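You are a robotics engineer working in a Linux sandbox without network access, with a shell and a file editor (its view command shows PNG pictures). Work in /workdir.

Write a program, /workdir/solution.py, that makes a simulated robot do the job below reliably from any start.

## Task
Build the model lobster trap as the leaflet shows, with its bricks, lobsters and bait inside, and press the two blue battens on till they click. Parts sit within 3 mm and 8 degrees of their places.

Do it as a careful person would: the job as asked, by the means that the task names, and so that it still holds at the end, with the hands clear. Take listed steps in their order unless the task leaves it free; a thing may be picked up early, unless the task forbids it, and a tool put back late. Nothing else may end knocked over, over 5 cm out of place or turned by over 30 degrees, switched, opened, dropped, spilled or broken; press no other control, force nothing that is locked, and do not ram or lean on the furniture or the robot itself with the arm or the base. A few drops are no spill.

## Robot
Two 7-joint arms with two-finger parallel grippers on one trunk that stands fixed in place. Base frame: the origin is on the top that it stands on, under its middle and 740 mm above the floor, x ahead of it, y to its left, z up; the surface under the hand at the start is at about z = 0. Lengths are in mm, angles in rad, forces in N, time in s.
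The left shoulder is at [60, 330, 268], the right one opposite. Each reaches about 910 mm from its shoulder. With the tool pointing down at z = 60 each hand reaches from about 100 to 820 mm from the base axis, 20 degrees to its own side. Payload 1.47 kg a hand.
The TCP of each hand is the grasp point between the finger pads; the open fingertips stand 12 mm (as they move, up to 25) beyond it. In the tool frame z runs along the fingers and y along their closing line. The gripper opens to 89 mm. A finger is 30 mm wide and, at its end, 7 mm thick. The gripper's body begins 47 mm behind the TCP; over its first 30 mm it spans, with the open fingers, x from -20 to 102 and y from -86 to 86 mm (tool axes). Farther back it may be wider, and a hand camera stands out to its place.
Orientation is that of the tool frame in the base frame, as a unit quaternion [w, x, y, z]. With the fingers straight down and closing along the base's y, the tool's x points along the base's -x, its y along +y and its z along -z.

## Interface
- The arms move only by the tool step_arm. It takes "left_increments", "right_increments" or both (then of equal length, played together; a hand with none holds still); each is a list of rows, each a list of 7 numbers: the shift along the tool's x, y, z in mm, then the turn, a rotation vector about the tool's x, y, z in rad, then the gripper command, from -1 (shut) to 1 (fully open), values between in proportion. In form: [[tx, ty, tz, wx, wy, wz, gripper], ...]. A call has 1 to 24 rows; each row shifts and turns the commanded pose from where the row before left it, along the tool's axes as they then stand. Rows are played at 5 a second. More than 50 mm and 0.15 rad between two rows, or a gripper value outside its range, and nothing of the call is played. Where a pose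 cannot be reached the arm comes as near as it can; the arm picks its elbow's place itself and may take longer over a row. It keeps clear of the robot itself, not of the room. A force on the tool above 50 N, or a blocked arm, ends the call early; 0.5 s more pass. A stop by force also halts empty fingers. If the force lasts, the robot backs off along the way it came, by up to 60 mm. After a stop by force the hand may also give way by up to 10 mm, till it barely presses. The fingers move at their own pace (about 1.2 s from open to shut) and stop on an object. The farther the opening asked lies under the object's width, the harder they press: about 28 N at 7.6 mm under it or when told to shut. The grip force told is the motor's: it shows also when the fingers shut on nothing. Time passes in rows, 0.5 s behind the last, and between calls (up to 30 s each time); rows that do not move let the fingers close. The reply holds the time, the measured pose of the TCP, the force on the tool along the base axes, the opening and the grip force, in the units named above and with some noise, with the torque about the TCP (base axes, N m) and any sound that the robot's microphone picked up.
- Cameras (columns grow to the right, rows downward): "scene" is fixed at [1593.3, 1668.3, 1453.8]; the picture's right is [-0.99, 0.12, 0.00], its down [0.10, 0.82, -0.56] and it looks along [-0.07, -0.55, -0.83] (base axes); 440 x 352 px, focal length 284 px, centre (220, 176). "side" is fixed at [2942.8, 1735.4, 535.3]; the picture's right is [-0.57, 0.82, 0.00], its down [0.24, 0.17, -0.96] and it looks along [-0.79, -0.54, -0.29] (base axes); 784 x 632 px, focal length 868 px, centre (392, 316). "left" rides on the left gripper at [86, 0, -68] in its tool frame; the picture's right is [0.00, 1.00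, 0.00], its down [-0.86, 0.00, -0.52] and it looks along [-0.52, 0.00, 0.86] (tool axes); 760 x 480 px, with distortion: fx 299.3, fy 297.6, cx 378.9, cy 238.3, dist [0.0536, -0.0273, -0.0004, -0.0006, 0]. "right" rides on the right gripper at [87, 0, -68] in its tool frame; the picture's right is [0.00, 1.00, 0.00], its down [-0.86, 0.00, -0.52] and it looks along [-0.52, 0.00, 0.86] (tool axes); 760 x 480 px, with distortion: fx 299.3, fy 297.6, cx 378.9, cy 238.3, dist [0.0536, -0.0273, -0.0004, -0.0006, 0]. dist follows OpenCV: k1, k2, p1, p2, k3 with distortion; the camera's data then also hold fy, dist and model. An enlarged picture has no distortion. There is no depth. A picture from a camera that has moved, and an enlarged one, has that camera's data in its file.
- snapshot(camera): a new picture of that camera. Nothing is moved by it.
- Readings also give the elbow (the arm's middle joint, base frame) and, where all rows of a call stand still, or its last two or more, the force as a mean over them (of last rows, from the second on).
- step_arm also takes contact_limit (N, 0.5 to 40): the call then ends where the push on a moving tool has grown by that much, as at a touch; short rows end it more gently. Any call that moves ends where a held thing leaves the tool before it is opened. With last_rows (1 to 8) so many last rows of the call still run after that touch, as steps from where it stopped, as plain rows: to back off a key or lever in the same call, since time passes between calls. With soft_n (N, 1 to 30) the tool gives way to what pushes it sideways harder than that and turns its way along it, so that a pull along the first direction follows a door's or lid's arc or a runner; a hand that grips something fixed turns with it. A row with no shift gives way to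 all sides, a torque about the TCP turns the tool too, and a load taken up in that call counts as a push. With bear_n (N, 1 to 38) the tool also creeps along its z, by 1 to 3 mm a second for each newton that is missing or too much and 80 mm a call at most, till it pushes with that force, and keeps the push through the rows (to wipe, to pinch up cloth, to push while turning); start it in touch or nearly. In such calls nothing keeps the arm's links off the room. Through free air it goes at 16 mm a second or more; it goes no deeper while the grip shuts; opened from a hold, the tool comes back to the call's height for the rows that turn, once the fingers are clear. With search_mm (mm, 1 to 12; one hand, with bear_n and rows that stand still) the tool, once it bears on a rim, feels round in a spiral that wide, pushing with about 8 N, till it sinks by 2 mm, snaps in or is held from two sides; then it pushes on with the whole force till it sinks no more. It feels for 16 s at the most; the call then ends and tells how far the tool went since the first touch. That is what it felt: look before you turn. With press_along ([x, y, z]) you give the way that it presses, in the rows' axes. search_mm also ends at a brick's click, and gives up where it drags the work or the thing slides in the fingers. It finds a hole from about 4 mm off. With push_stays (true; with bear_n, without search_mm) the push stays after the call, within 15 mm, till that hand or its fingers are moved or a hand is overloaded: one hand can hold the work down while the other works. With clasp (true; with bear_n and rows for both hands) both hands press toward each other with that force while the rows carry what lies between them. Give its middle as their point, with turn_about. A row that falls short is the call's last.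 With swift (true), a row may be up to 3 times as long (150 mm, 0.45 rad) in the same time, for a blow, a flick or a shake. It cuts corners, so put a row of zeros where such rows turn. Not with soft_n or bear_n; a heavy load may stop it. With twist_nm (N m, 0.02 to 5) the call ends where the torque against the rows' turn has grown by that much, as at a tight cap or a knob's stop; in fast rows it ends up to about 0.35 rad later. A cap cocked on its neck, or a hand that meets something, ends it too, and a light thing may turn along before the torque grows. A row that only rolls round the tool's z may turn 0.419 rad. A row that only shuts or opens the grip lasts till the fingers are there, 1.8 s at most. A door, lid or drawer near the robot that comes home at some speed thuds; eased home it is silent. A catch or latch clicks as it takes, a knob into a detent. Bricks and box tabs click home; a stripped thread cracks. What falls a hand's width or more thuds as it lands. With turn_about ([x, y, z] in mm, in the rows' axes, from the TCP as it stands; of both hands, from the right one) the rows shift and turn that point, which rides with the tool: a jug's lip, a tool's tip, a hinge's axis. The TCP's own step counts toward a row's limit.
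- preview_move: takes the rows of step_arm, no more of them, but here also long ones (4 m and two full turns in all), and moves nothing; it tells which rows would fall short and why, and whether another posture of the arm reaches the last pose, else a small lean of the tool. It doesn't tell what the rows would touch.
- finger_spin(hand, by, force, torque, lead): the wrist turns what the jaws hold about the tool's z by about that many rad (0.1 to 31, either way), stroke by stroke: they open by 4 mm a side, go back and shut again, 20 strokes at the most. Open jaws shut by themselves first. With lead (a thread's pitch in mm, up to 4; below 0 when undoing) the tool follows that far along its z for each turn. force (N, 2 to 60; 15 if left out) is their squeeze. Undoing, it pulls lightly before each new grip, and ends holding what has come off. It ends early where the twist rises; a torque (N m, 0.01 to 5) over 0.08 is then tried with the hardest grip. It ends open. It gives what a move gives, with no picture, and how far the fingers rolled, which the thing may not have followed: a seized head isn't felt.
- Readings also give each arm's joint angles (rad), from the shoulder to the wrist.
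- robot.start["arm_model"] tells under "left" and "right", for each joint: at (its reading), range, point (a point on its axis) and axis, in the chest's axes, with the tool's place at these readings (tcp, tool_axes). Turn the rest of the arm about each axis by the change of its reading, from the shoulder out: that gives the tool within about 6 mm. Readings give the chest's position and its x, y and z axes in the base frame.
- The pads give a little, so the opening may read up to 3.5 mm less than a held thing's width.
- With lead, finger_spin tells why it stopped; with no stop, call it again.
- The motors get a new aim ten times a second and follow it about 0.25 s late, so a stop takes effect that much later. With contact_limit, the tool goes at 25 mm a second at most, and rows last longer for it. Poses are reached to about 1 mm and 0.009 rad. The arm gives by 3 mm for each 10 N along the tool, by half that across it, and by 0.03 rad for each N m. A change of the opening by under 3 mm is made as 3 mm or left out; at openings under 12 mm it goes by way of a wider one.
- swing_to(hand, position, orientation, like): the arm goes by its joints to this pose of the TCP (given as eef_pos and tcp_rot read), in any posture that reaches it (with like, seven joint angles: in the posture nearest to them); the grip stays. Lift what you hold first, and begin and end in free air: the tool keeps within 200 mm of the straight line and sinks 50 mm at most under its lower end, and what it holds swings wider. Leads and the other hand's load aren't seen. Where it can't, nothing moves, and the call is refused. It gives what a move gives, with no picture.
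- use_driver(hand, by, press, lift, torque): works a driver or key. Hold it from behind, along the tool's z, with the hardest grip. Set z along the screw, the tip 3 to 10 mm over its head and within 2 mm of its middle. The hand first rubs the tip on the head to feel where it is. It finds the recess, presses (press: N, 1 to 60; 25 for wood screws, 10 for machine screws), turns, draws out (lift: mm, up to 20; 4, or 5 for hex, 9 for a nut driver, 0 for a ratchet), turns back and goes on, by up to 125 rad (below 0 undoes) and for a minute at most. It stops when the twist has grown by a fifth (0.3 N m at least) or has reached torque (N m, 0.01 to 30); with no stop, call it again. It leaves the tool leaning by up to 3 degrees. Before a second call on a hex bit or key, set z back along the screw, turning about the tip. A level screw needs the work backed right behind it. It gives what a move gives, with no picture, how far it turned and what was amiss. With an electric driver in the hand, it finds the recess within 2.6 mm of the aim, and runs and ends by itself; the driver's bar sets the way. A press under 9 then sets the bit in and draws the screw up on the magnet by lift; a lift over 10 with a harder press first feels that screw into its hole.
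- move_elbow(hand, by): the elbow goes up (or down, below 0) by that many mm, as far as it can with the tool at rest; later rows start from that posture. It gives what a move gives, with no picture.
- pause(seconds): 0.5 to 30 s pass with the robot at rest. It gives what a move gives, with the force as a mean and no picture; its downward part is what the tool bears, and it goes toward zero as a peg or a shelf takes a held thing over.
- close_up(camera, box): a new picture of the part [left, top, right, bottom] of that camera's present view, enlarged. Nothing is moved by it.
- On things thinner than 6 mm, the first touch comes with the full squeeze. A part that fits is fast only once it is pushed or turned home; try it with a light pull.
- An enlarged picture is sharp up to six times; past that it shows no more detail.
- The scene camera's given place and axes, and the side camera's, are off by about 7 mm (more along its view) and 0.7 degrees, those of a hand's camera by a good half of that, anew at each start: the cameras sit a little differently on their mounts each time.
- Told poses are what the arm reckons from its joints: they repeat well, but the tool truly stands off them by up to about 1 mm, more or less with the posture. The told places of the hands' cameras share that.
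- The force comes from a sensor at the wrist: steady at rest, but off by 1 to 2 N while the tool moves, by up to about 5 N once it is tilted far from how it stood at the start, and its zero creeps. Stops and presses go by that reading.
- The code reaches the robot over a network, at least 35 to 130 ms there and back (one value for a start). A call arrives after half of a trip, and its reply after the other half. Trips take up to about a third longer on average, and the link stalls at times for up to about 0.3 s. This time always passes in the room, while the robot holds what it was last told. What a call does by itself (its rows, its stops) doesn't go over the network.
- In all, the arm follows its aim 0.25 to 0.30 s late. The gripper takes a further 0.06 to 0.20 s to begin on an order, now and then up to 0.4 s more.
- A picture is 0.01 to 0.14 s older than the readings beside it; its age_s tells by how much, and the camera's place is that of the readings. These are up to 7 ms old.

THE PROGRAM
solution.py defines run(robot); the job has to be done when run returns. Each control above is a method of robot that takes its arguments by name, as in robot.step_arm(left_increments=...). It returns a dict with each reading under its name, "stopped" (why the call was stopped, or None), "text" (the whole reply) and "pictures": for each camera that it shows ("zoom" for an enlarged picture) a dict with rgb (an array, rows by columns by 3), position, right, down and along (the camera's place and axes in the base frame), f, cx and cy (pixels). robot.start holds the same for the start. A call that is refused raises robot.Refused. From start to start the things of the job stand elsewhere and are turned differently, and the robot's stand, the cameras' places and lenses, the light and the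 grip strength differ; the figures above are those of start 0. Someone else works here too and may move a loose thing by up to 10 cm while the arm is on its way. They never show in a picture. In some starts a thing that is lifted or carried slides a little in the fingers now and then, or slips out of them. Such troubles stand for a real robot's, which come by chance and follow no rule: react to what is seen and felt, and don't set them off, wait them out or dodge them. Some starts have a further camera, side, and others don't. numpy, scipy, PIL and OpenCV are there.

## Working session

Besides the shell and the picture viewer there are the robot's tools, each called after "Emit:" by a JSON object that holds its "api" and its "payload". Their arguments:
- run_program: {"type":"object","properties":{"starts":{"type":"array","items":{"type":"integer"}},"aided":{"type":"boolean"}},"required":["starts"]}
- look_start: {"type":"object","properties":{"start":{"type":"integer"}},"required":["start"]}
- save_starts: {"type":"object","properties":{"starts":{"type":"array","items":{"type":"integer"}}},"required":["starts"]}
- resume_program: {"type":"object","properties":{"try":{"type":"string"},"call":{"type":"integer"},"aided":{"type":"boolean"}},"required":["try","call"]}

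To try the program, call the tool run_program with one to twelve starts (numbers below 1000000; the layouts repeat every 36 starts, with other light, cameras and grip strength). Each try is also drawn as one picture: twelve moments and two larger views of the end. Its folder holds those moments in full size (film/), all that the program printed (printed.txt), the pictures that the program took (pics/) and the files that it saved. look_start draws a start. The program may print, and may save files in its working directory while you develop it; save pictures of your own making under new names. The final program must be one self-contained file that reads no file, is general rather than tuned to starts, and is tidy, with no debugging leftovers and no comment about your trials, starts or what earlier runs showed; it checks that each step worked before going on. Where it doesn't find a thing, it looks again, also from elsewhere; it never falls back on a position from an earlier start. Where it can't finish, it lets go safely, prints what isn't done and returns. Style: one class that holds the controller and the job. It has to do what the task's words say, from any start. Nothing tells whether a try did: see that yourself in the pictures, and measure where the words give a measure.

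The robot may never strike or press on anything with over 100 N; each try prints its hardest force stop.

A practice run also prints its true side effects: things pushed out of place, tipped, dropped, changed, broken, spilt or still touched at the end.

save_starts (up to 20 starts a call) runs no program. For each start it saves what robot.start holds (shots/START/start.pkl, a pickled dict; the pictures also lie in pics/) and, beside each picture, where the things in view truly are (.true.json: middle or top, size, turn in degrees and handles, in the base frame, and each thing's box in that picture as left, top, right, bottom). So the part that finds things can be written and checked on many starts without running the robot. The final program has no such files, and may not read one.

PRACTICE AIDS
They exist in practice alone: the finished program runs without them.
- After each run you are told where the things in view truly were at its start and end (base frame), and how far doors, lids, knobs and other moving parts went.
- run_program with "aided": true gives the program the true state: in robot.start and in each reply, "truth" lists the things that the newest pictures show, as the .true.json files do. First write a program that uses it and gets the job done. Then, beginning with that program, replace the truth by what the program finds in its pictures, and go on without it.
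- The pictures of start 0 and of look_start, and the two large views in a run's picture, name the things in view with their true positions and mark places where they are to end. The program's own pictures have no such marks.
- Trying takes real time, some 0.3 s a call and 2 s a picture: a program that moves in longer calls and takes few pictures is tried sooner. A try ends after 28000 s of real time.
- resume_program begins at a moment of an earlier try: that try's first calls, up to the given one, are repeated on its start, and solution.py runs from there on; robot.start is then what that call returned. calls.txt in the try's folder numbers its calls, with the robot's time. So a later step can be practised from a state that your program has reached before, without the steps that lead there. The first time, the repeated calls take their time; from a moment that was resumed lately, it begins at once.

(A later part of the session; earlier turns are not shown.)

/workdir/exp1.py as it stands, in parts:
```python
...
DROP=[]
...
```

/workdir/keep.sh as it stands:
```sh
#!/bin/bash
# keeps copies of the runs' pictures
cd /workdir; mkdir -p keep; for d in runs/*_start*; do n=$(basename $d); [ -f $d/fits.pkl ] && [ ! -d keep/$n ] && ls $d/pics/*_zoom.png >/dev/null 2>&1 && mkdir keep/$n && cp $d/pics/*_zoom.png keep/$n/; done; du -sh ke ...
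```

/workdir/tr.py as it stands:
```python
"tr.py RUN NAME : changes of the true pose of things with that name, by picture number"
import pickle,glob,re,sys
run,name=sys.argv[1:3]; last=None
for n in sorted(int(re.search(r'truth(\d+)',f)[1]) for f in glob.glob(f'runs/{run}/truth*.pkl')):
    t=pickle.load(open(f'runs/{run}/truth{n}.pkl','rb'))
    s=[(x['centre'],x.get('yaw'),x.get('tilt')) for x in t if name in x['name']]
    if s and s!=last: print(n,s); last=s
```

Emit:
{"api": "run_program", "payload": {"starts": [310,311,312,313,314,315,316,317,318,319,320,321], "aided": true}}

```text
start 310: the program ran to its end; ended at 1586 s after 714 calls; force stops 0; side effects: none; picture: runs/043_start310/film.png
truly, at the start (base frame, mm): trap floor middle [519.0, 51.0, 23.0], turned 90.0 degrees; side panel middle [431.0, -256.0, 52.0], turned 93.0 degrees; side panel middle [381.0, -259.0, 52.0], turned 93.0 degrees; top lath middle [627.0, -246.0, 30.0], turned 93.0 degrees; top lath middle [581.0, -248.0, 30.0], turned 93.0 degrees; top lath middle [535.0, -251.0, 30.0], turned 93.0 degrees; top lath middle [489.0, -253.0, 30.0], turned 93.0 degrees; end frame middle [425.0, 266.0, 61.0], turned 94.0 degrees; end frame middle [418.0, 356.0, 61.0], turned 94.0 degrees; net frame middle [422.0, 311.0, 53.0], turned 94.0 degrees; ballast brick middle [692.0, 298.0, 14.0], turned 102.0 degrees; toy lobster middle [623.0, 306.0, 21.0], turned 94.0 degrees; ballast brick middle [543.0, 365.0, 27.0], turned 94.0 degrees; toy lobster middle [614.0, 416.0, 21.0], turned 94.0 degrees; bait bead middle [543.0, 435.0, 32.0], turned 94.0 degrees; model buoy middle [539.0, 485.0, 53.0], turned 94.0 degrees
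truly, at the end (base frame, mm): trap floor middle [506.0, 50.0, 23.0], turned 87.0 degrees; side panel middle [586.0, 45.0, 55.0], turned 87.0 degrees; side panel middle [426.0, 54.0, 55.0], turned 87.0 degrees; top lath middle [525.0, 48.0, 107.0], turned 87.0 degrees; top lath middle [561.0, 46.0, 107.0], turned -93.0 degrees; top lath middle [453.0, 52.0, 107.0], turned 87.0 degrees; top lath middle [489.0, 50.0, 107.0], turned 87.0 degrees; end frame middle [500.0, -66.0, 64.0], turned -93.0 degrees; end frame middle [513.0, 164.0, 64.0], turned 87.0 degrees; net frame middle [507.0, 49.0, 56.0], turned 87.0 degrees; ballast brick middle [450.0, -5.0, 15.0], turned 87.0 degrees; toy lobster middle [546.0, 103.0, 19.0], turned 87.0 degrees; ballast brick middle [556.0, -10.0, 15.0], turned -93.0 degrees; toy lobster middle [474.0, 107.0, 19.0], turned 87.0 degrees; bait bead middle [504.0, -8.0, 20.0], turned 109.0 degrees; model buoy middle [507.0, 49.0, 138.0], turned -150.0 degrees

start 311: the program ran to its end; ended at 2048 s after 837 calls; force stops 0; side effects: none; picture: runs/043_start311/film.png
truly, at the start (base frame, mm): trap floor middle [461.0, 7.0, 23.0], turned -129.0 degrees; side panel middle [614.0, -275.0, 52.0], turned 142.0 degrees; side panel middle [583.0, -315.0, 52.0], turned 142.0 degrees; top lath middle [733.0, -120.0, 30.0], turned 142.0 degrees; top lath middle [705.0, -157.0, 30.0], turned 142.0 degrees; top lath middle [677.0, -193.0, 30.0], turned 142.0 degrees; top lath middle [649.0, -230.0, 30.0], turned 142.0 degrees; end frame middle [262.0, 71.0, 61.0], turned 135.0 degrees; end frame middle [198.0, 134.0, 61.0], turned 135.0 degrees; net frame middle [230.0, 103.0, 53.0], turned 135.0 degrees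; ballast brick middle [359.0, 127.0, 27.0], turned 125.0 degrees; toy lobster middle [385.0, 230.0, 21.0], turned 135.0 degrees; ballast brick middle [286.0, 223.0, 27.0], turned 135.0 degrees; toy lobster middle [307.0, 308.0, 21.0], turned 135.0 degrees; bait bead middle [240.0, 276.0, 32.0], turned 135.0 degrees; model buoy middle [205.0, 311.0, 53.0], turned 135.0 degrees
truly, at the end (base frame, mm): trap floor middle [464.0, 6.0, 23.0], turned -129.0 degrees; side panel middle [526.0, -44.0, 55.0], turned 51.0 degrees; side panel middle [402.0, 57.0, 55.0], turned 51.0 degrees; top lath middle [507.0, -28.0, 107.0], turned 51.0 degrees; top lath middle [479.0, -5.0, 107.0], turned -129.0 degrees; top lath middle [451.0, 18.0, 107.0], turned -129.0 degrees; top lath middle [423.0, 40.0, 107.0], turned -129.0 degrees; end frame middle [537.0, 95.0, 64.0], turned 51.0 degrees; end frame middle [392.0, -83.0, 64.0], turned 51.0 degrees; net frame middle [464.0, 6.0, 56.0], turned 51.0 degrees; ballast brick middle [460.0, 84.0, 15.0], turned 51.0 degrees; toy lobster middle [456.0, -60.0, 19.0], turned -129.0 degrees; ballast brick middle [542.0, 17.0, 15.0], turned 51.0 degrees; toy lobster middle [401.0, -15.0, 19.0], turned -126.0 degrees; bait bead middle [501.0, 51.0, 20.0], turned 104.0 degrees; model buoy middle [464.0, 6.0, 138.0], turned 138.0 degrees
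Stopped because swing_to was refused: it found no way there; nothing moved. Not fitted: batten, batten.

start 312: the program ran to its end; ended at 1675 s after 771 calls; force stops 0; side effects: none; picture: runs/043_start312/film.png
truly, at the start (base frame, mm): trap floor middle [499.0, -47.0, 23.0], turned 92.0 degrees; side panel middle [435.0, -337.0, 52.0], turned 84.0 degrees; side panel middle [385.0, -332.0, 52.0], turned 84.0 degrees; top lath middle [630.0, -357.0, 30.0], turned 84.0 degrees; top lath middle [584.0, -353.0, 30.0], turned 84.0 degrees; top lath middle [538.0, -348.0, 30.0], turned 84.0 degrees; top lath middle [493.0, -343.0, 30.0], turned 84.0 degrees; end frame middle [433.0, 164.0, 61.0], turned 93.0 degrees; end frame middle [427.0, 254.0, 61.0], turned 93.0 degrees; net frame middle [430.0, 209.0, 53.0], turned 93.0 degrees; ballast brick middle [566.0, 170.0, 27.0], turned 115.0 degrees; toy lobster middle [631.0, 201.0, 21.0], turned 93.0 degrees; ballast brick middle [552.0, 261.0, 27.0], turned 93.0 degrees; toy lobster middle [625.0, 311.0, 21.0], turned 93.0 degrees; bait bead middle [553.0, 331.0, 32.0], turned 93.0 degrees; model buoy middle [550.0, 381.0, 53.0], turned 93.0 degrees
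truly, at the end (base frame, mm): trap floor middle [497.0, -51.0, 23.0], turned 93.0 degrees; side panel middle [576.0, -47.0, 55.0], turned 93.0 degrees; side panel middle [417.0, -55.0, 55.0], turned -87.0 degrees; top lath middle [443.0, -53.0, 107.0], turned 93.0 degrees; top lath middle [479.0, -51.0, 107.0], turned 93.0 degrees; top lath middle [551.0, -48.0, 107.0], turned -87.0 degrees; top lath middle [515.0, -49.0, 107.0], turned 93.0 degrees; end frame middle [502.0, -165.0, 64.0], turned 93.0 degrees; end frame middle [492.0, 64.0, 64.0], turned 93.0 degrees; net frame middle [497.0, -51.0, 56.0], turned -88.0 degrees; ballast brick middle [552.0, -106.0, 15.0], turned 92.0 degrees; toy lobster middle [458.0, 4.0, 19.0], turned 93.0 degrees; ballast brick middle [447.0, -110.0, 15.0], turned 93.0 degrees; toy lobster middle [529.0, 7.0, 19.0], turned 93.0 degrees; bait bead middle [500.0, -108.0, 20.0], turned -78.0 degrees; model buoy middle [497.0, -51.0, 138.0], turned 104.0 degrees

start 313: the program ran to its end; ended at 1626 s after 707 calls; force stops 0; side effects: lt buoy on the floor; picture: runs/043_start313/film.png
truly, at the start (base frame, mm): trap floor middle [524.0, 16.0, 23.0], turned 85.0 degrees; side panel middle [430.0, -275.0, 52.0], turned 88.0 degrees; side panel middle [380.0, -274.0, 52.0], turned 88.0 degrees; top lath middle [626.0, -281.0, 30.0], turned 88.0 degrees; top lath middle [580.0, -280.0, 30.0], turned 88.0 degrees; top lath middle [534.0, -278.0, 30.0], turned 88.0 degrees; top lath middle [488.0, -277.0, 30.0], turned 88.0 degrees; end frame middle [435.0, 215.0, 61.0], turned 90.0 degrees; end frame middle [435.0, 305.0, 61.0], turned 90.0 degrees; net frame middle [435.0, 260.0, 53.0], turned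 90.0 degrees; ballast brick middle [712.0, 311.0, 12.0], turned -77.0 degrees; toy lobster middle [635.0, 240.0, 21.0], turned 90.0 degrees; ballast brick middle [547.0, 290.0, 27.0], turned 75.0 degrees; toy lobster middle [635.0, 350.0, 21.0], turned 90.0 degrees; bait bead middle [583.0, 228.0, 32.0], turned 92.0 degrees; model buoy middle [558.0, 508.0, 15.0], turned 3.0 degrees
truly, at the end (base frame, mm): trap floor middle [522.0, 16.0, 23.0], turned 84.0 degrees; side panel middle [602.0, 7.0, 55.0], turned -96.0 degrees; side panel middle [443.0, 24.0, 55.0], turned 84.0 degrees; top lath middle [469.0, 23.0, 107.0], turned -96.0 degrees; top lath middle [540.0, 14.0, 107.0], turned -97.0 degrees; top lath middle [505.0, 18.0, 107.0], turned -96.0 degrees; top lath middle [576.0, 10.0, 107.0], turned 84.0 degrees; end frame middle [510.0, -98.0, 64.0], turned -96.0 degrees; end frame middle [535.0, 130.0, 64.0], turned 84.0 degrees; net frame middle [522.0, 16.0, 56.0], turned -96.0 degrees; ballast brick middle [464.0, -36.0, 15.0], turned -96.0 degrees; toy lobster middle [492.0, 75.0, 19.0], turned 84.0 degrees; ballast brick middle [569.0, -47.0, 15.0], turned 84.0 degrees; toy lobster middle [564.0, 68.0, 19.0], turned 83.0 degrees; bait bead middle [516.0, -42.0, 20.0], turned -138.0 degrees; model buoy middle [839.0, -651.0, -725.0], turned -107.0 degrees
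Stopped because one buoy isn't to be found. Not fitted: buoy, batten, batten.

start 314: the program ran to its end; ended at 1378 s after 645 calls; force stops 0; side effects: none; picture: runs/043_start314/film.png
truly, at the start (base frame, mm): trap floor middle [483.0, 52.0, 23.0], turned 89.0 degrees; side panel middle [435.0, -229.0, 52.0], turned 89.0 degrees; side panel middle [385.0, -229.0, 52.0], turned 89.0 degrees; top lath middle [631.0, -233.0, 30.0], turned 89.0 degrees; top lath middle [585.0, -232.0, 30.0], turned 89.0 degrees; top lath middle [539.0, -231.0, 30.0], turned 89.0 degrees; top lath middle [493.0, -230.0, 30.0], turned 89.0 degrees; end frame middle [431.0, 260.0, 61.0], turned 87.0 degrees; end frame middle [435.0, 350.0, 61.0], turned 87.0 degrees; net frame middle [433.0, 305.0, 53.0], turned 87.0 degrees; ballast brick middle [684.0, 467.0, 27.0], turned 11.0 degrees; toy lobster middle [632.0, 276.0, 21.0], turned 87.0 degrees; ballast brick middle [560.0, 344.0, 27.0], turned 87.0 degrees; toy lobster middle [637.0, 386.0, 21.0], turned 87.0 degrees; bait bead middle [577.0, 266.0, 32.0], turned -156.0 degrees; model buoy middle [571.0, 464.0, 53.0], turned 87.0 degrees
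truly, at the end (base frame, mm): trap floor middle [483.0, 52.0, 23.0], turned 89.0 degrees; side panel middle [563.0, 50.0, 55.0], turned 89.0 degrees; side panel middle [403.0, 53.0, 55.0], turned 89.0 degrees; top lath middle [429.0, 53.0, 107.0], turned 89.0 degrees; top lath middle [465.0, 52.0, 107.0], turned 89.0 degrees; top lath middle [501.0, 51.0, 107.0], turned 89.0 degrees; top lath middle [537.0, 51.0, 107.0], turned 89.0 degrees; end frame middle [485.0, 167.0, 64.0], turned 89.0 degrees; end frame middle [481.0, -63.0, 64.0], turned 89.0 degrees; net frame middle [483.0, 52.0, 56.0], turned 89.0 degrees; ballast brick middle [535.0, -7.0, 15.0], turned 90.0 degrees; toy lobster middle [519.0, 108.0, 19.0], turned 91.0 degrees; ballast brick middle [429.0, -4.0, 15.0], turned 89.0 degrees; toy lobster middle [448.0, 110.0, 19.0], turned 88.0 degrees; bait bead middle [481.0, -5.0, 20.0], turned -154.0 degrees; model buoy middle [483.0, 52.0, 138.0], turned -82.0 degrees

start 315: the program ran to its end; ended at 1683 s after 683 calls; force stops 0; side effects: lt end1 on the floor; picture: runs/043_start315/film.png
truly, at the start (base frame, mm): trap floor middle [456.0, -44.0, 23.0], turned 4.0 degrees; side panel middle [438.0, -330.0, 52.0], turned 92.0 degrees; side panel middle [388.0, -331.0, 52.0], turned 92.0 degrees; top lath middle [634.0, -324.0, 30.0], turned 92.0 degrees; top lath middle [588.0, -325.0, 30.0], turned 92.0 degrees; top lath middle [542.0, -327.0, 30.0], turned 92.0 degrees; top lath middle [496.0, -328.0, 30.0], turned 92.0 degrees; end frame middle [419.0, 162.0, 61.0], turned 89.0 degrees; end frame middle [420.0, 252.0, 61.0], turned 89.0 degrees; net frame middle [419.0, 207.0, 53.0], turned 89.0 degrees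; ballast brick middle [544.0, 166.0, 27.0], turned 89.0 degrees; toy lobster middle [619.0, 185.0, 21.0], turned 89.0 degrees; ballast brick middle [545.0, 251.0, 27.0], turned 89.0 degrees; toy lobster middle [621.0, 295.0, 21.0], turned 89.0 degrees; bait bead middle [564.0, 307.0, 32.0], turned -2.0 degrees; model buoy middle [552.0, 371.0, 53.0], turned 89.0 degrees
truly, at the end (base frame, mm): trap floor middle [456.0, -44.0, 23.0], turned 4.0 degrees; side panel middle [462.0, -124.0, 55.0], turned 4.0 degrees; side panel middle [451.0, 36.0, 55.0], turned 4.0 degrees; top lath middle [634.0, -324.0, 30.0], turned 92.0 degrees; top lath middle [588.0, -325.0, 30.0], turned 92.0 degrees; top lath middle [542.0, -327.0, 30.0], turned 92.0 degrees; top lath middle [496.0, -328.0, 30.0], turned 92.0 degrees; end frame middle [419.0, 162.0, 61.0], turned 89.0 degrees; end frame middle [11.0, -747.0, -726.0], turned 101.0 degrees; net frame middle [419.0, 207.0, 53.0], turned 89.0 degrees; ballast brick middle [403.0, -100.0, 15.0], turned 4.0 degrees; toy lobster middle [514.0, -77.0, 19.0], turned 4.0 degrees; ballast brick middle [395.0, 5.0, 15.0], turned 4.0 degrees; toy lobster middle [510.0, -4.0, 19.0], turned 4.0 degrees; bait bead middle [399.0, -48.0, 20.0], turned 86.0 degrees; model buoy middle [552.0, 371.0, 53.0], turned 89.0 degrees
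Stopped because one end frame isn't to be found. Not fitted: end frame, end frame, net frame, lath, lath, lath, lath, buoy, batten, batten.

start 316: the program ran to its end; ended at 1896 s after 811 calls; force stops 0; side effects: none; picture: runs/043_start316/film.png
truly, at the start (base frame, mm): trap floor middle [485.0, -28.0, 23.0], turned 93.0 degrees; side panel middle [435.0, -354.0, 52.0], turned 98.0 degrees; side panel middle [386.0, -360.0, 52.0], turned 98.0 degrees; top lath middle [630.0, -328.0, 30.0], turned 98.0 degrees; top lath middle [584.0, -334.0, 30.0], turned 98.0 degrees; top lath middle [539.0, -340.0, 30.0], turned 98.0 degrees; top lath middle [493.0, -346.0, 30.0], turned 98.0 degrees; end frame middle [423.0, 170.0, 61.0], turned 88.0 degrees; end frame middle [425.0, 260.0, 61.0], turned 88.0 degrees; net frame middle [424.0, 215.0, 53.0], turned 88.0 degrees; ballast brick middle [708.0, 350.0, 12.0], turned -96.0 degrees; toy lobster middle [623.0, 189.0, 21.0], turned 88.0 degrees; ballast brick middle [560.0, 240.0, 27.0], turned -134.0 degrees; toy lobster middle [627.0, 299.0, 21.0], turned 88.0 degrees; bait bead middle [539.0, 314.0, 32.0], turned -88.0 degrees; model buoy middle [559.0, 376.0, 53.0], turned 88.0 degrees
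truly, at the end (base frame, mm): trap floor middle [486.0, -69.0, 23.0], turned 94.0 degrees; side panel middle [567.0, -64.0, 55.0], turned -86.0 degrees; side panel middle [407.0, -74.0, 55.0], turned 94.0 degrees; top lath middle [433.0, -74.0, 107.0], turned 94.0 degrees; top lath middle [505.0, -69.0, 107.0], turned 94.0 degrees; top lath middle [469.0, -71.0, 107.0], turned 94.0 degrees; top lath middle [541.0, -67.0, 107.0], turned 94.0 degrees; end frame middle [479.0, 45.0, 64.0], turned -86.0 degrees; end frame middle [494.0, -185.0, 64.0], turned -86.0 degrees; net frame middle [487.0, -70.0, 56.0], turned -86.0 degrees; ballast brick middle [438.0, -130.0, 15.0], turned 94.0 degrees; toy lobster middle [447.0, -15.0, 19.0], turned 93.0 degrees; ballast brick middle [543.0, -123.0, 15.0], turned 94.0 degrees; toy lobster middle [519.0, -11.0, 19.0], turned 92.0 degrees; bait bead middle [491.0, -127.0, 20.0], turned 64.0 degrees; model buoy middle [487.0, -69.0, 138.0], turned -133.0 degrees

start 317: the program ran to its end; ended at 1531 s after 688 calls; force stops 0; side effects: none; picture: runs/043_start317/film.png
truly, at the start (base frame, mm): trap floor middle [580.0, -59.0, 23.0], turned 1.0 degrees; side panel middle [435.0, -339.0, 52.0], turned 84.0 degrees; side panel middle [386.0, -333.0, 52.0], turned 84.0 degrees; top lath middle [630.0, -360.0, 30.0], turned 84.0 degrees; top lath middle [584.0, -355.0, 30.0], turned 84.0 degrees; top lath middle [539.0, -350.0, 30.0], turned 84.0 degrees; top lath middle [493.0, -345.0, 30.0], turned 84.0 degrees; end frame middle [435.0, 165.0, 61.0], turned 90.0 degrees; end frame middle [435.0, 255.0, 61.0], turned 90.0 degrees; net frame middle [435.0, 210.0, 53.0], turned 90.0 degrees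; ballast brick middle [560.0, 170.0, 27.0], turned 90.0 degrees; toy lobster middle [635.0, 190.0, 21.0], turned 90.0 degrees; ballast brick middle [560.0, 255.0, 27.0], turned 90.0 degrees; toy lobster middle [635.0, 300.0, 21.0], turned 90.0 degrees; bait bead middle [541.0, 318.0, 32.0], turned 46.0 degrees; model buoy middle [618.0, 459.0, 15.0], turned 177.0 degrees
truly, at the end (base frame, mm): trap floor middle [580.0, -59.0, 23.0], turned 1.0 degrees; side panel middle [581.0, -139.0, 55.0], turned 1.0 degrees; side panel middle [578.0, 21.0, 55.0], turned 1.0 degrees; top lath middle [579.0, -4.0, 107.0], turned -179.0 degrees; top lath middle [580.0, -76.0, 107.0], turned -179.0 degrees; top lath middle [579.0, -40.0, 107.0], turned -179.0 degrees; top lath middle [580.0, -112.0, 107.0], turned -179.0 degrees; end frame middle [464.0, -61.0, 64.0], turned 1.0 degrees; end frame middle [695.0, -56.0, 64.0], turned -179.0 degrees; net frame middle [579.0, -59.0, 56.0], turned 1.0 degrees; ballast brick middle [521.0, -6.0, 15.0], turned 1.0 degrees; toy lobster middle [635.0, -22.0, 19.0], turned 2.0 degrees; ballast brick middle [524.0, -113.0, 15.0], turned 1.0 degrees; toy lobster middle [636.0, -94.0, 19.0], turned 2.0 degrees; bait bead middle [521.0, -60.0, 20.0], turned 47.0 degrees; model buoy middle [580.0, -59.0, 138.0], turned -45.0 degrees

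start 318: the program ran to its end; ended at 1842 s after 785 calls; force stops 0; side effects: none; picture: runs/043_start318/film.png
truly, at the start (base frame, mm): trap floor middle [474.0, -41.0, 23.0], turned 87.0 degrees; side panel middle [428.0, -340.0, 52.0], turned 85.0 degrees; side panel middle [379.0, -335.0, 52.0], turned 85.0 degrees; top lath middle [624.0, -357.0, 30.0], turned 85.0 degrees; top lath middle [578.0, -353.0, 30.0], turned 85.0 degrees; top lath middle [532.0, -349.0, 30.0], turned 85.0 degrees; top lath middle [486.0, -345.0, 30.0], turned 85.0 degrees; end frame middle [431.0, 161.0, 61.0], turned 92.0 degrees; end frame middle [428.0, 251.0, 61.0], turned 92.0 degrees; net frame middle [429.0, 206.0, 53.0], turned 92.0 degrees; ballast brick middle [555.0, 170.0, 27.0], turned 92.0 degrees; toy lobster middle [630.0, 192.0, 21.0], turned 92.0 degrees; ballast brick middle [540.0, 227.0, 27.0], turned 171.0 degrees; toy lobster middle [627.0, 302.0, 21.0], turned 92.0 degrees; bait bead middle [573.0, 354.0, 32.0], turned -122.0 degrees; model buoy middle [626.0, 386.0, 33.0], turned -130.0 degrees
truly, at the end (base frame, mm): trap floor middle [474.0, -42.0, 23.0], turned 87.0 degrees; side panel middle [554.0, -47.0, 55.0], turned 87.0 degrees; side panel middle [394.0, -38.0, 55.0], turned -93.0 degrees; top lath middle [456.0, -41.0, 107.0], turned 87.0 degrees; top lath middle [528.0, -45.0, 107.0], turned 87.0 degrees; top lath middle [421.0, -39.0, 107.0], turned 87.0 degrees; top lath middle [493.0, -42.0, 107.0], turned 87.0 degrees; end frame middle [481.0, 73.0, 64.0], turned 86.0 degrees; end frame middle [468.0, -157.0, 64.0], turned -93.0 degrees; net frame middle [474.0, -42.0, 56.0], turned -93.0 degrees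; ballast brick middle [418.0, -96.0, 15.0], turned 87.0 degrees; toy lobster middle [441.0, 16.0, 19.0], turned 87.0 degrees; ballast brick middle [524.0, -102.0, 15.0], turned 86.0 degrees; toy lobster middle [513.0, 12.0, 19.0], turned 87.0 degrees; bait bead middle [470.0, -99.0, 20.0], turned 102.0 degrees; model buoy middle [475.0, -42.0, 138.0], turned -30.0 degrees

start 319: the program ran to its end; ended at 2139 s after 875 calls; force stops 0; side effects: none; picture: runs/043_start319/film.png
truly, at the start (base frame, mm): trap floor middle [503.0, 72.0, 23.0], turned 175.0 degrees; side panel middle [434.0, -206.0, 52.0], turned 82.0 degrees; side panel middle [384.0, -199.0, 52.0], turned 82.0 degrees; top lath middle [628.0, -235.0, 30.0], turned 82.0 degrees; top lath middle [582.0, -228.0, 30.0], turned 82.0 degrees; top lath middle [537.0, -222.0, 30.0], turned 82.0 degrees; top lath middle [491.0, -215.0, 30.0], turned 82.0 degrees; end frame middle [435.0, 265.0, 61.0], turned 90.0 degrees; end frame middle [435.0, 355.0, 61.0], turned 90.0 degrees; net frame middle [435.0, 310.0, 53.0], turned 90.0 degrees; ballast brick middle [719.0, 425.0, 12.0], turned 95.0 degrees; toy lobster middle [635.0, 290.0, 21.0], turned 90.0 degrees; ballast brick middle [560.0, 355.0, 27.0], turned 90.0 degrees; toy lobster middle [635.0, 400.0, 21.0], turned 90.0 degrees; bait bead middle [565.0, 425.0, 32.0], turned 90.0 degrees; model buoy middle [565.0, 475.0, 53.0], turned 90.0 degrees
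truly, at the end (base frame, mm): trap floor middle [487.0, 53.0, 23.0], turned -173.0 degrees; side panel middle [497.0, -27.0, 55.0], turned -174.0 degrees; side panel middle [479.0, 132.0, 55.0], turned -174.0 degrees; top lath middle [490.0, 34.0, 107.0], turned -174.0 degrees; top lath middle [481.0, 105.0, 107.0], turned -174.0 degrees; top lath middle [486.0, 70.0, 107.0], turned -174.0 degrees; top lath middle [494.0, -1.0, 107.0], turned -174.0 degrees; end frame middle [373.0, 39.0, 64.0], turned 7.0 degrees; end frame middle [602.0, 65.0, 64.0], turned 7.0 degrees; net frame middle [487.0, 53.0, 56.0], turned 6.0 degrees; ballast brick middle [551.0, 6.0, 15.0], turned -174.0 degrees; toy lobster middle [436.0, 11.0, 19.0], turned -174.0 degrees; ballast brick middle [539.0, 112.0, 15.0], turned -174.0 degrees; toy lobster middle [428.0, 82.0, 19.0], turned -174.0 degrees; bait bead middle [545.0, 59.0, 20.0], turned 59.0 degrees; model buoy middle [488.0, 52.0, 138.0], turned 64.0 degrees

start 320: the program ran to its end; ended at 1547 s after 705 calls; force stops 0; side effects: none; picture: runs/043_start320/film.png
truly, at the start (base frame, mm): trap floor middle [539.0, 61.0, 23.0], turned 84.0 degrees; side panel middle [429.0, -255.0, 52.0], turned 90.0 degrees; side panel middle [379.0, -255.0, 52.0], turned 90.0 degrees; top lath middle [625.0, -255.0, 30.0], turned 90.0 degrees; top lath middle [579.0, -255.0, 30.0], turned 90.0 degrees; top lath middle [533.0, -255.0, 30.0], turned 90.0 degrees; top lath middle [487.0, -255.0, 30.0], turned 90.0 degrees; end frame middle [420.0, 267.0, 61.0], turned 90.0 degrees; end frame middle [420.0, 357.0, 61.0], turned 90.0 degrees; net frame middle [420.0, 312.0, 53.0], turned 90.0 degrees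; ballast brick middle [686.0, 246.0, 20.0], turned 169.0 degrees; toy lobster middle [620.0, 292.0, 21.0], turned 90.0 degrees; ballast brick middle [564.0, 320.0, 27.0], turned -98.0 degrees; toy lobster middle [620.0, 402.0, 21.0], turned 90.0 degrees; bait bead middle [540.0, 427.0, 32.0], turned -73.0 degrees; model buoy middle [550.0, 477.0, 53.0], turned 90.0 degrees
truly, at the end (base frame, mm): trap floor middle [540.0, 61.0, 23.0], turned 84.0 degrees; side panel middle [619.0, 53.0, 55.0], turned -96.0 degrees; side panel middle [460.0, 69.0, 55.0], turned 84.0 degrees; top lath middle [486.0, 67.0, 107.0], turned 84.0 degrees; top lath middle [522.0, 62.0, 107.0], turned 84.0 degrees; top lath middle [594.0, 55.0, 107.0], turned 84.0 degrees; top lath middle [558.0, 59.0, 107.0], turned 84.0 degrees; end frame middle [552.0, 175.0, 64.0], turned 84.0 degrees; end frame middle [528.0, -54.0, 64.0], turned -96.0 degrees; net frame middle [540.0, 61.0, 56.0], turned 84.0 degrees; ballast brick middle [482.0, 10.0, 15.0], turned 84.0 degrees; toy lobster middle [582.0, 113.0, 19.0], turned 84.0 degrees; ballast brick middle [586.0, -2.0, 15.0], turned -96.0 degrees; toy lobster middle [510.0, 120.0, 19.0], turned 84.0 degrees; bait bead middle [534.0, 3.0, 20.0], turned 100.0 degrees; model buoy middle [540.0, 61.0, 138.0], turned -162.0 degrees

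start 321: the program ran to its end; ended at 1771 s after 793 calls; force stops 0; side effects: none; picture: runs/043_start321/film.png
truly, at the start (base frame, mm): trap floor middle [529.0, -46.0, 23.0], turned 74.0 degrees; side panel middle [449.0, -348.0, 52.0], turned 89.0 degrees; side panel middle [399.0, -348.0, 52.0], turned 89.0 degrees; top lath middle [645.0, -351.0, 30.0], turned 89.0 degrees; top lath middle [599.0, -350.0, 30.0], turned 89.0 degrees; top lath middle [553.0, -350.0, 30.0], turned 89.0 degrees; top lath middle [507.0, -349.0, 30.0], turned 89.0 degrees; end frame middle [435.0, 165.0, 61.0], turned 90.0 degrees; end frame middle [435.0, 255.0, 61.0], turned 90.0 degrees; net frame middle [435.0, 210.0, 53.0], turned 90.0 degrees; ballast brick middle [569.0, 149.0, 27.0], turned 143.0 degrees; toy lobster middle [635.0, 190.0, 21.0], turned 90.0 degrees; ballast brick middle [560.0, 255.0, 27.0], turned 90.0 degrees; toy lobster middle [635.0, 300.0, 21.0], turned 90.0 degrees; bait bead middle [543.0, 326.0, 32.0], turned -144.0 degrees; model buoy middle [565.0, 375.0, 53.0], turned 90.0 degrees
truly, at the end (base frame, mm): trap floor middle [529.0, -46.0, 23.0], turned 75.0 degrees; side panel middle [606.0, -67.0, 55.0], turned -105.0 degrees; side panel middle [452.0, -24.0, 55.0], turned 75.0 degrees; top lath middle [478.0, -32.0, 107.0], turned 75.0 degrees; top lath middle [513.0, -42.0, 107.0], turned 75.0 degrees; top lath middle [547.0, -52.0, 107.0], turned 74.0 degrees; top lath middle [582.0, -61.0, 107.0], turned -105.0 degrees; end frame middle [499.0, -157.0, 64.0], turned -106.0 degrees; end frame middle [560.0, 65.0, 64.0], turned 75.0 degrees; net frame middle [529.0, -46.0, 56.0], turned -105.0 degrees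; ballast brick middle [566.0, -115.0, 15.0], turned 75.0 degrees; toy lobster middle [579.0, 0.0, 19.0], turned 74.0 degrees; ballast brick middle [463.0, -88.0, 15.0], turned 75.0 degrees; toy lobster middle [509.0, 18.0, 19.0], turned 72.0 degrees; bait bead middle [514.0, -102.0, 20.0], turned 16.0 degrees; model buoy middle [530.0, -46.0, 138.0], turned 113.0 degrees
```

```bash
cd /workdir && ./keep.sh >/dev/null 2>&1; for r in runs/043_*; do echo $r $(grep -c "DONE" $r/log.txt) drops $(grep -c "FORCED DROP" $r/log.txt) slips $(grep -c "slipped" $r/log.txt) lean $(grep -c "leant" $r/log.txt); done; grep "FORCED DROP" runs/043_start315/log.txt | tail -2; python tr.py 043_start315 "end frame"; grep "FORCED DROP" runs/043_start313/log.txt | tail -1; python tr.py 043_start313 buoy; n=$(grep -m1 "found no way" runs/043_start311/log.txt | cut -d' ' -f1); awk -v n=$n '$1>=n-12 && $1<=n+4' runs/043_start311/log.txt | cut -c1-200
```

```text
runs/043_start310 17 drops 5 slips 5 lean 0
runs/043_start311 15 drops 5 slips 5 lean 0
runs/043_start312 17 drops 5 slips 6 lean 0
runs/043_start313 14 drops 4 slips 4 lean 0
runs/043_start314 17 drops 5 slips 5 lean 0
runs/043_start315 7 drops 3 slips 4 lean 1
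runs/043_start316 17 drops 5 slips 5 lean 1
runs/043_start317 17 drops 5 slips 5 lean 0
runs/043_start318 17 drops 5 slips 5 lean 0
runs/043_start319 17 drops 5 slips 5 lean 0
runs/043_start320 17 drops 5 slips 7 lean 2
runs/043_start321 17 drops 5 slips 8 lean 0
314 808 138 1276   FORCED DROP
429 1036 159 1599   FORCED DROP
0 [([419.0, 162.0, 61.0], 89.0, 0), ([420.0, 252.0, 61.0], 89.0, 0)]
133 [([419.0, 162.0, 61.0], 89.0, 0), ([316.0, 74.0, 56.0], 35.0, 88)]
141 [([419.0, 162.0, 61.0], 89.0, 0), ([480.0, -1.0, 197.0], 91.0, 45)]
144 [([419.0, 162.0, 61.0], 89.0, 0), ([339.0, -9.0, 206.0], -176.0, 52)]
146 [([419.0, 162.0, 61.0], 89.0, 0), ([251.0, -420.0, 205.0], -176.0, 52)]
149 [([419.0, 162.0, 61.0], 89.0, 0), ([338.0, -9.0, 207.0], -176.0, 53)]
151 [([419.0, 162.0, 61.0], 89.0, 0), ([253.0, -420.0, 208.0], -176.0, 52)]
154 [([419.0, 162.0, 61.0], 89.0, 0), ([340.0, -9.0, 206.0], -176.0, 52)]
156 [([419.0, 162.0, 61.0], 89.0, 0), ([11.0, -747.0, -726.0], 101.0, 90)]
531 1136 182 1886   FORCED DROP
0 [([558.0, 508.0, 15.0], 3.0, 90)]
172 [([839.0, -651.0, -725.0], -107.0, 90)]
711 1706 267 2638    #347 trap [221, 222, 223] sh 0.73 ti 0.91 n 960 d [-0.13 -0.22  0.45] deg [0.01 0.1  0.08]
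711 1706 267 2638    #348 batten [221, 222, 223] sh 0.59 ti 1.00 n 686 d [ 2.33  3.61 -1.76] deg [11.4   5.65  0.64]
711 1706 267 2638    #349 batten [221, 222, 223] sh 0.64 ti 0.99 n 691 d [-0.17  1.07  3.06] deg [-16.73  -7.67   0.68]
711 1706 267 2638    #350 batten [221, 222, 223] sh 0.40 ti 0.99 n 670 d [ 1.31 -0.95  0.27] deg [ 7.98  2.34 -0.08]
711 1706 268 2638    #351 batten [221, 222, 223] sh 0.38 ti 0.97 n 674 d [ 0.62 -0.59  0.93] deg [17.83  7.43  0.11]
711 1706 268 2638    #352 batten [221, 222, 223] sh 0.39 ti 0.98 n 639 d [ 0.58 -0.44  1.02] deg [-8.08 -4.59  0.39]
711 1706 268 2639    #353 batten [221, 222, 223] sh 0.55 ti 0.99 n 691 d [-0.48  1.64  0.22] deg [37.17 16.36 -0.09]
711 1706 268 2639  STATE 711 rss 532
711 1706 268 2639  search batten
711 1706 268 2639  fetch batten [-115.    0.  112.]
711 1706 270 2641   handover   
711 1706 297 2669   detour   
711 1706 304 2676   plan right 4.28 16 26 [118.82 212.42  24.75] z [-0.02  0.02 -1.  ] to [535.59  95.41 117.  ] z [-0. -0. -1.] True
711 1706 304 2676   pick   True
711 1706 304 2676    park left False 
712 1739 304 2702     > step l 10  [405.3 114.1 344.7] e [-0.3  0.  -0.4] F [-0.5 -0.6 -0.3] g 88.8 q3 0.18 q7 -2.02 L409 
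712 1739 304 2702     swing left [-20. 790. 490.]
713 1743 304 2705      > swin l 0  [-18.7 790.5 490.7] e [ -85.4  790.8 -161.2] F [-0.2 -0.5 -0.2] g 88.8 q3 -0.06 q7 -2.27 L447 
714 1750 304 2710    > step r 24  [ 91.4 182.9 164.8] e [ 1.8  0.5 -0.5] F [-1.2 -0.9  1.2] g 26.1 q3 0.78 q7 0.88 L55 
714 1750 304 2710    watch left batten [535.59  95.41 122.  ] [ 42.     0.   -15.99]
715 1750 304 2711    #354 batten [224] sh 0.97 ti 1.00 n 176 d [ 1.01 -0.56  0.04] deg [-0.    0.    0.25]
716 1755 304 2715    > step r 21 8 [ 90.8 181.2  63.7] e [-0.2  0.   0.8] F [-1.4 -1.   1. ] g 26.1 q3 0.66 q7 0.99 L45 
717 1755 304 2716    #355 batten [225] sh 0.75 ti 0.75 n 161 d [0.26 0.06 0.04] deg [ 0.   -0.    0.13]
718 1756 304 2716    > step r 2 8 [ 92.2 180.7  58.5] e [0.2 1.3 0. ] F [-1.  -1.   0.9] g 26.1 q3 0.65 q7 0.99 L45 
719 1757 304 2718    > step r 4 8 [ 90.3 182.1  46.4] e [-0.1 -0.7 -0.7] F [-1.2 -0.8  1.3] g 26.1 q3 0.64 q7 1.01 L43 
720 1759 304 2719    > step r 1  [ 90.2 182.   46.4] e [-0.2 -0.7 -0.7] F [-1.4 -1.   1.1] g 15.9 q3 0.63 q7 1.01 L44 
721 1762 304 2725    > step r 11  [ 90.6 181.2 166.6] e [-0.5  0.1 -0.6] F [-1.6 -0.6  1.1] g 15.9 q3 0.77 q7 0.85 L56 
721 1762 304 2725  insert
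721 1762 305 2725   park left False 
722 1764 305 2729    > step l 2  [-20.4 789.9 489.5] e [-0.3  0.3  0.5] F [-0.1 -0.5 -0.1] g 88.8 q3 -0.07 q7 -2.27 L447 
722 1764 305 2729    swing left [380. 520. 380.] 0.0
723 1764 305 2729     SETBACK swing_to was refused: it found no way there; nothing moved
723 1764 305 2729  recover
724 1765 305 2731   > step l 2  [-20.2 789.9 489.5] e [ 0.2 -0.1  0. ] F [-0.1 -0.5 -0.2] g 88.8 q3 -0.07 q7 -2.27 L447 
725 1766 305 2733   > step r 2  [ 90.6 181.1 166.2] e [ 0.1  0.1 -0. ] F [-1.4 -0.6  1. ] g 15.9 q3 0.77 q7 0.85 L56 
726 1768 305 2735   > step r 6  [ 89.9 181.7 166.1] e [-0.4  0.   0. ] F [-1.3 -0.7  0.8] g 15.9 q3 0.77 q7 0.86 L56 
726 1768 305 2735   review [462.96   6.26  23.  ]
726 1768 305 2735    inspect [462.96   6.26  20.  ] 200 3
726 1768 305 2735  insert
726 1768 305 2735   park left False 
727 1770 306 2738    > step l 2  [-20.2 789.9 489.5] e [0. 0. 0.] F [-0.1 -0.5 -0.3] g 88.8 q3 -0.07 q7 -2.27 L447 
727 1770 306 2738    swing left [380. 520. 380.] 0.0
```

```bash
cd /workdir && awk '$1>=432 && $1<=530' runs/043_start315/log.txt | grep -v " #\|> move\|STATE\|inspect" | sed 's/  */ /g; s/^\([0-9]*\) [0-9]* [0-9]* [0-9]*/\1/; s/ e \[[^]]*\]//' | cut -c1-170 | head -150; grep -h "leant" runs/043_*/log.txt | sed 's/  */ /g'| cut -c1-260
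```

```text
432 > step l 1 [376.8 86.6 240.7] F [ 0.6 0.1 -0.3] g 0.0 q3 0.39 q7 -0.26 L100 
432 SETBACK the end frame slipped out of the fingers
432 recover
433 > step l 2 [376.8 86.6 240.7] F [ 0.5 0. -0.3] g 0.0 q3 0.39 q7 -0.26 L100 
434 > step r 2 [ 497.9 -108.3 214.7] F [1.5 0.2 0.6] g 88.4 q3 0.31 q7 0.71 L24 
434 review [376.8 86.6 240.7]
435 > step l 20 [288.3 55.4 256.9] F [ 0.7 -0.1 -0.5] g 88.7 q3 0.21 q7 -2.13 L116 
436 park right False 
437 > step r 16 [ 380.1 -519.4 381.3] F [0.7 0.2 0. ] g 88.4 q3 -0.13 q7 0.56 L36 
438 > step l 21 [448.3 25.6 256.9] F [ 0.6 -0.1 -0.4] g 88.7 q3 0.38 q7 -0.06 L93 
440 > step l 21 [393.9 179.3 256.9] F [ 0.8 -0.1 -0.3] g 88.7 q3 0.45 q7 1.81 L96 
441 fallen end frame [133, 134, 135] 
441 search end frame
441 review [270. 150. 0.]
442 > step l 8 [287.8 243.9 256.7] F [ 0.8 0.1 -0.4] g 88.7 q3 0.31 q7 1.67 L112 
445 > step l 15 [364.6 150.3 257. ] F [ 0.7 0.1 -0.4] g 88.7 q3 -0.04 q7 0.64 L127 
447 > step l 15 [286.3 58.3 256.8] F [ 0.9 0. -0.4] g 88.7 q3 -0.20 q7 -0.50 L138 
448 fetch end frame [-115. 0. 20.]
448 handover 
448 plan left 4.42 14 19 [315.83 74.68 55.45] z [-0.62 -0.44 -0.65] to [480. 0. 200.] z [-0. -0.71 -0.71] True
448 plan right 1.06 16 26 [315.83 74.68 55.45] z [ 0. 0.71 -0.71] to [341.43 -50.95 63. ] z [-0. 0. -1.] True
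448 pick False
448 WAYOUT [0. 4. 0.]
449 > step l 12 [321.2 64.8 187. ] F [ 1.1 -0.5 -0.2] g 18.4 q3 -0.68 q7 -0.86 L116 
451 > step l 12 8 [321.8 64.4 130.2] F [ 1. -0.2 -0.3] g 18.4 q3 -0.65 q7 -1.00 L109 
453 > step l 2 8 [317.1 60.9 125.3] F [ 1.1 -0.2 -0.2] g 18.4 q3 -0.64 q7 -1.00 L108 
454 > step l 4 8 [309.4 55.7 116.9] F [ 1.2 -0.2 -0.3] g 18.4 q3 -0.63 q7 -1.00 L108 
455 > step l 1 [309.3 55.5 117.2] F [ 1.2 -0.2 -0.1] g 14.0 q3 -0.63 q7 -1.00 L108 
456 > step l 2 4 [309.5 59.5 120.3] F [ 0.8 -0.3 -1.1] g 14.0 q3 -0.63 q7 -1.00 L109 
457 > step l 12 [309.5 59.6 257.1] F [ 1.2 -0.3 -0.8] g 14.0 q3 -0.61 q7 -0.68 L124 
457 hand_over 
458 > step l 22 [538.5 25.9 211.6] F [ 1.1 -0.3 -0.6] g 14.0 q3 -0.74 q7 1.20 L106 
459 > step r 15 [ 480.4 -117.3 316.9] F [1.3 0.8 0.1] g 25.6 q3 0.04 q7 -0.20 L44 
462 > step r 16 8 [480.8 -64.3 260.7] F [ 1.3 0.8 -0.2] g 25.6 q3 0.12 q7 -0.26 L42 
464 > step r 2 8 [479.5 -59.9 256.4] F [1.2 0.9 0. ] g 25.6 q3 0.12 q7 -0.27 L42 
465 > step r 11 8 [480.3 -32.4 229.8] F [1.5 0.5 0.2] g 25.6 q3 0.16 q7 -0.31 L41 
466 > step r 1 [480.3 -32.6 229.5] F [ 1.6 -0.1 0. ] g 16.0 q3 0.16 q7 -0.31 L41 
467 > step l 1 [538.5 26.1 211.7] F [ 0.7 -0.4 -0.2] g 19.3 q3 -0.74 q7 1.20 L106 
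468 > step l 2 [538.5 26.1 211.7] F [ 1.1 -0.2 -0.1] g 19.3 q3 -0.74 q7 1.20 L106 
468 insert
469 > step r 18 [342.5 -50.6 240.4] F [ 1. -0.1 -0.8] g 16.0 q3 0.37 q7 -0.94 L60 
469 watch left end frame [341.43 -50.95 20. ] [-0. 0. 88.99]
470 > step l 15 [497.9 6.3 214.3] F [ 0.7 0.3 -0.2] g 88.7 q3 -0.65 q7 0.66 L92 
473 SETBACK the end frame isn't to be seen in the hand
473 recover
474 > step l 2 [498.3 6.1 214.9] F [ 1. 0.1 -0.3] g 88.7 q3 -0.48 q7 0.70 L90 
475 > step r 2 [342.4 -50.7 241.3] F [ 1.3 -0.1 -0.6] g 16.0 q3 0.37 q7 -0.94 L60 
476 > step r 16 [ 253.6 -462.5 239.2] F [ 0.9 0.3 -1.1] g 16.0 q3 -0.44 q7 -1.84 L68 
477 review [456.17 -43.23 23. ]
478 > step l 11 [503.4 38. 257.4] F [ 1. 0.2 -0.2] g 88.7 q3 -0.66 q7 1.63 L107 
480 > step l 21 [ 503.1 -124.2 257.3] F [ 0.8 0.2 -0.4] g 88.7 q3 -0.27 q7 -0.36 L95 
482 > step l 18 [367.6 -75.2 257. ] F [ 1. 0.2 -0.1] g 88.7 q3 0.01 q7 -1.98 L105 
483 audit 
483 insert
483 park left False 
484 > step l 20 [380.1 520. 379.8] F [ 0.8 0.1 -0.4] g 88.7 q3 -0.62 q7 -1.85 L110 
486 > step r 16 [341.5 -50.6 241.2] F [ 1.3 0. -1.2] g 16.0 q3 0.79 q7 -1.11 L45 
487 watch left end frame [341.65 -51.06 20. ] [-0. 0. 88.99]
488 > step l 19 [498.6 6. 214.2] F [ 0.9 0.1 -0.2] g 88.7 q3 0.18 q7 0.86 L76 
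490 SETBACK the end frame isn't to be seen in the hand
490 recover
491 > step l 2 [498.6 6.2 214.2] F [ 0.9 0.1 -0.3] g 88.7 q3 0.18 q7 0.86 L76 
492 > step r 2 [341.4 -50.8 241.2] F [ 0.9 0.1 -0.8] g 16.0 q3 0.64 q7 -1.04 L50 
493 > step r 16 [ 255.6 -462.1 242.1] F [ 1. 0.2 -1.1] g 16.0 q3 -0.32 q7 -1.96 L58 
494 review [456.39 -43.35 23. ]
495 > step l 12 [503.2 37.8 257.7] F [ 0.9 0.2 -0.3] g 88.7 q3 0.07 q7 1.76 L92 
497 > step l 21 [ 504.2 -124.7 258.1] F [ 1.1 0.2 -0.2] g 88.7 q3 0.39 q7 -0.16 L77 
499 > step l 18 [367.9 -76.3 257. ] F [ 1.2 -0.1 0. ] g 88.7 q3 0.70 q7 -1.87 L82 
500 audit 
500 insert
500 park left False 
501 > step l 20 [375.7 519.2 380.2] F [ 1.1 0.2 -0.5] g 88.7 q3 -0.10 q7 -2.06 L89 
502 > step r 16 [342.4 -50.4 240.6] F [ 1.2 -0.3 -0.9] g 16.0 q3 0.66 q7 -1.03 L48 
502 watch left end frame [341.76 -51.15 20. ] [-0. 0. 88.99]
503 > step l 19 [498.3 5.7 215. ] F [ 1. 0.3 -0.5] g 88.7 q3 0.64 q7 1.01 L73 
506 SETBACK the end frame isn't to be seen in the hand
506 recover
507 > step l 2 [498.4 5.9 214.9] F [ 1. 0.1 -0.4] g 88.7 q3 0.51 q7 0.97 L73 
508 > step r 2 [342.4 -50.6 241.6] F [ 1. -0.3 -1. ] g 16.0 q3 0.66 q7 -1.03 L48 
508 set_down [ 255. -462.5 12. ]
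509 > step r 16 [ 255.3 -462.3 241. ] F [ 1.2 0.2 -1. ] g 16.0 q3 -0.26 q7 -2.00 L53 
511 > step r 24 8 [ 255.5 -462.2 125.8] F [ 1.1 -0.1 -0.6] g 16.0 q3 -0.24 q7 -2.08 L44 
512 > step r 2 8 [ 255.6 -462.7 117.6] F [ 0.5 -0.1 2.2] g 16.0 q3 -0.25 q7 -2.08 L43 
513 > step r 8 4 [ 255.4 -462. 117. ] F [ 0.9 -0.2 -1.1] g 16.0 q3 -0.25 q7 -2.08 L43 stopped in row 3 (right hand): TOUCH
513 release
514 > step r 1 [ 255.6 -462.2 117. ] F [ 0.8 -0.1 -0.4] g 21.2 q3 -0.25 q7 -2.08 L43 
515 > step r 8 [ 255. -462.1 166.7] F [ 0.9 0.1 -0.2] g 20.9 q3 -0.22 q7 -2.08 L46 heard: thud, thud
515 review [ 255.59 -461.93 71.01]
516 > step r 9 [ 272.9 -369.9 257.2] F [ 1.1 -0.3 -0.6] g 88.7 q3 -0.04 q7 -1.73 L52 
518 > step r 21 [ 328.6 -523. 256.8] F [ 0.9 -0.3 -0.6] g 88.7 q3 0.32 q7 -0.12 L28 
520 park left False 
521 > step l 19 [380.5 520. 380.1] F [ 0.7 0.3 -0.4] g 88.7 q3 -0.06 q7 1.05 L89 
522 > step r 10 [ 328.5 -522.9 343.9] F [ 0.7 -0.7 -0.6] g 88.7 q3 0.23 q7 -0.07 L28 
522 swing right [ 183.53 -522.4 344.37] 0.0
523 > swin r 0 [ 183.1 -522.1 344.6] F [ 1.4 -0.4 -0.3] g 88.7 q3 0.00 q7 1.61 L28 
524 > step r 8 [ 183.3 -522.4 257. ] F [ 1.3 -0.1 -0.4] g 88.7 q3 -0.00 q7 1.63 L28 
525 fallen end frame [156, 157, 158] 
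525 review [456.5 -43.46 23. ]
526 > step r 17 [ 473.1 -136.1 257.5] F [ 0.8 -0.3 -0.1] g 88.7 q3 0.93 q7 1.93 L29 
527 park left False 
528 > step l 6 [380.4 520.1 380. ] F [ 0.8 0.3 -0.4] g 88.7 q3 -0.07 q7 1.05 L89 
529 > step r 10 [ 472.6 -136.1 343.8] F [ 1.4 -0.3 -0.3] g 88.7 q3 0.91 q7 1.89 L29 
529 swing right [517.97 9.16 344.37] 0.0
530 > swin r 0 [517.9 9.4 344.5] F [ 1.2 -0.5 -0.7] g 88.7 q3 0.03 q7 -0.07 L48 
238 617 122 1024 > step r 24 [ 450.8 -554.9 165.4] e [-0.9 -2.3 0.3] F [0.2 0.4 0. ] g 18.0 q3 -0.43 q7 -2.37 L25 the right upper arm leant on something, up to 9 N
440 1052 207 1677 > step r 18 [ 163.7 -510.8 213.8] e [-0.9 0. 0.5] F [ 0.8 -0.5 0. ] g 88.8 q3 0.48 q7 1.13 L24 the right upper arm leant on something, up to 5 N
433 970 148 1522 > step r 10 [650.6 36. 322.9] e [-4.9 1.1 21. ] F [-0.3 0.3 -0.7] g 88.5 q3 0.76 q7 -0.02 L4 right hand out of reach, approached as far as the arm can: row 8 (row 8: the arm is stretched; short by 8.0 mm and 0.0 rad) | the right upper arm lean
434 972 148 1525 > swin r 0 [ 425.7 -103.5 322.6] e [-259.1 -35.1 -41.1] F [-0.1 0.2 -0.5] g 88.5 q3 0.73 q7 -0.42 L49 the right upper arm leant on something, up to 24 N
```

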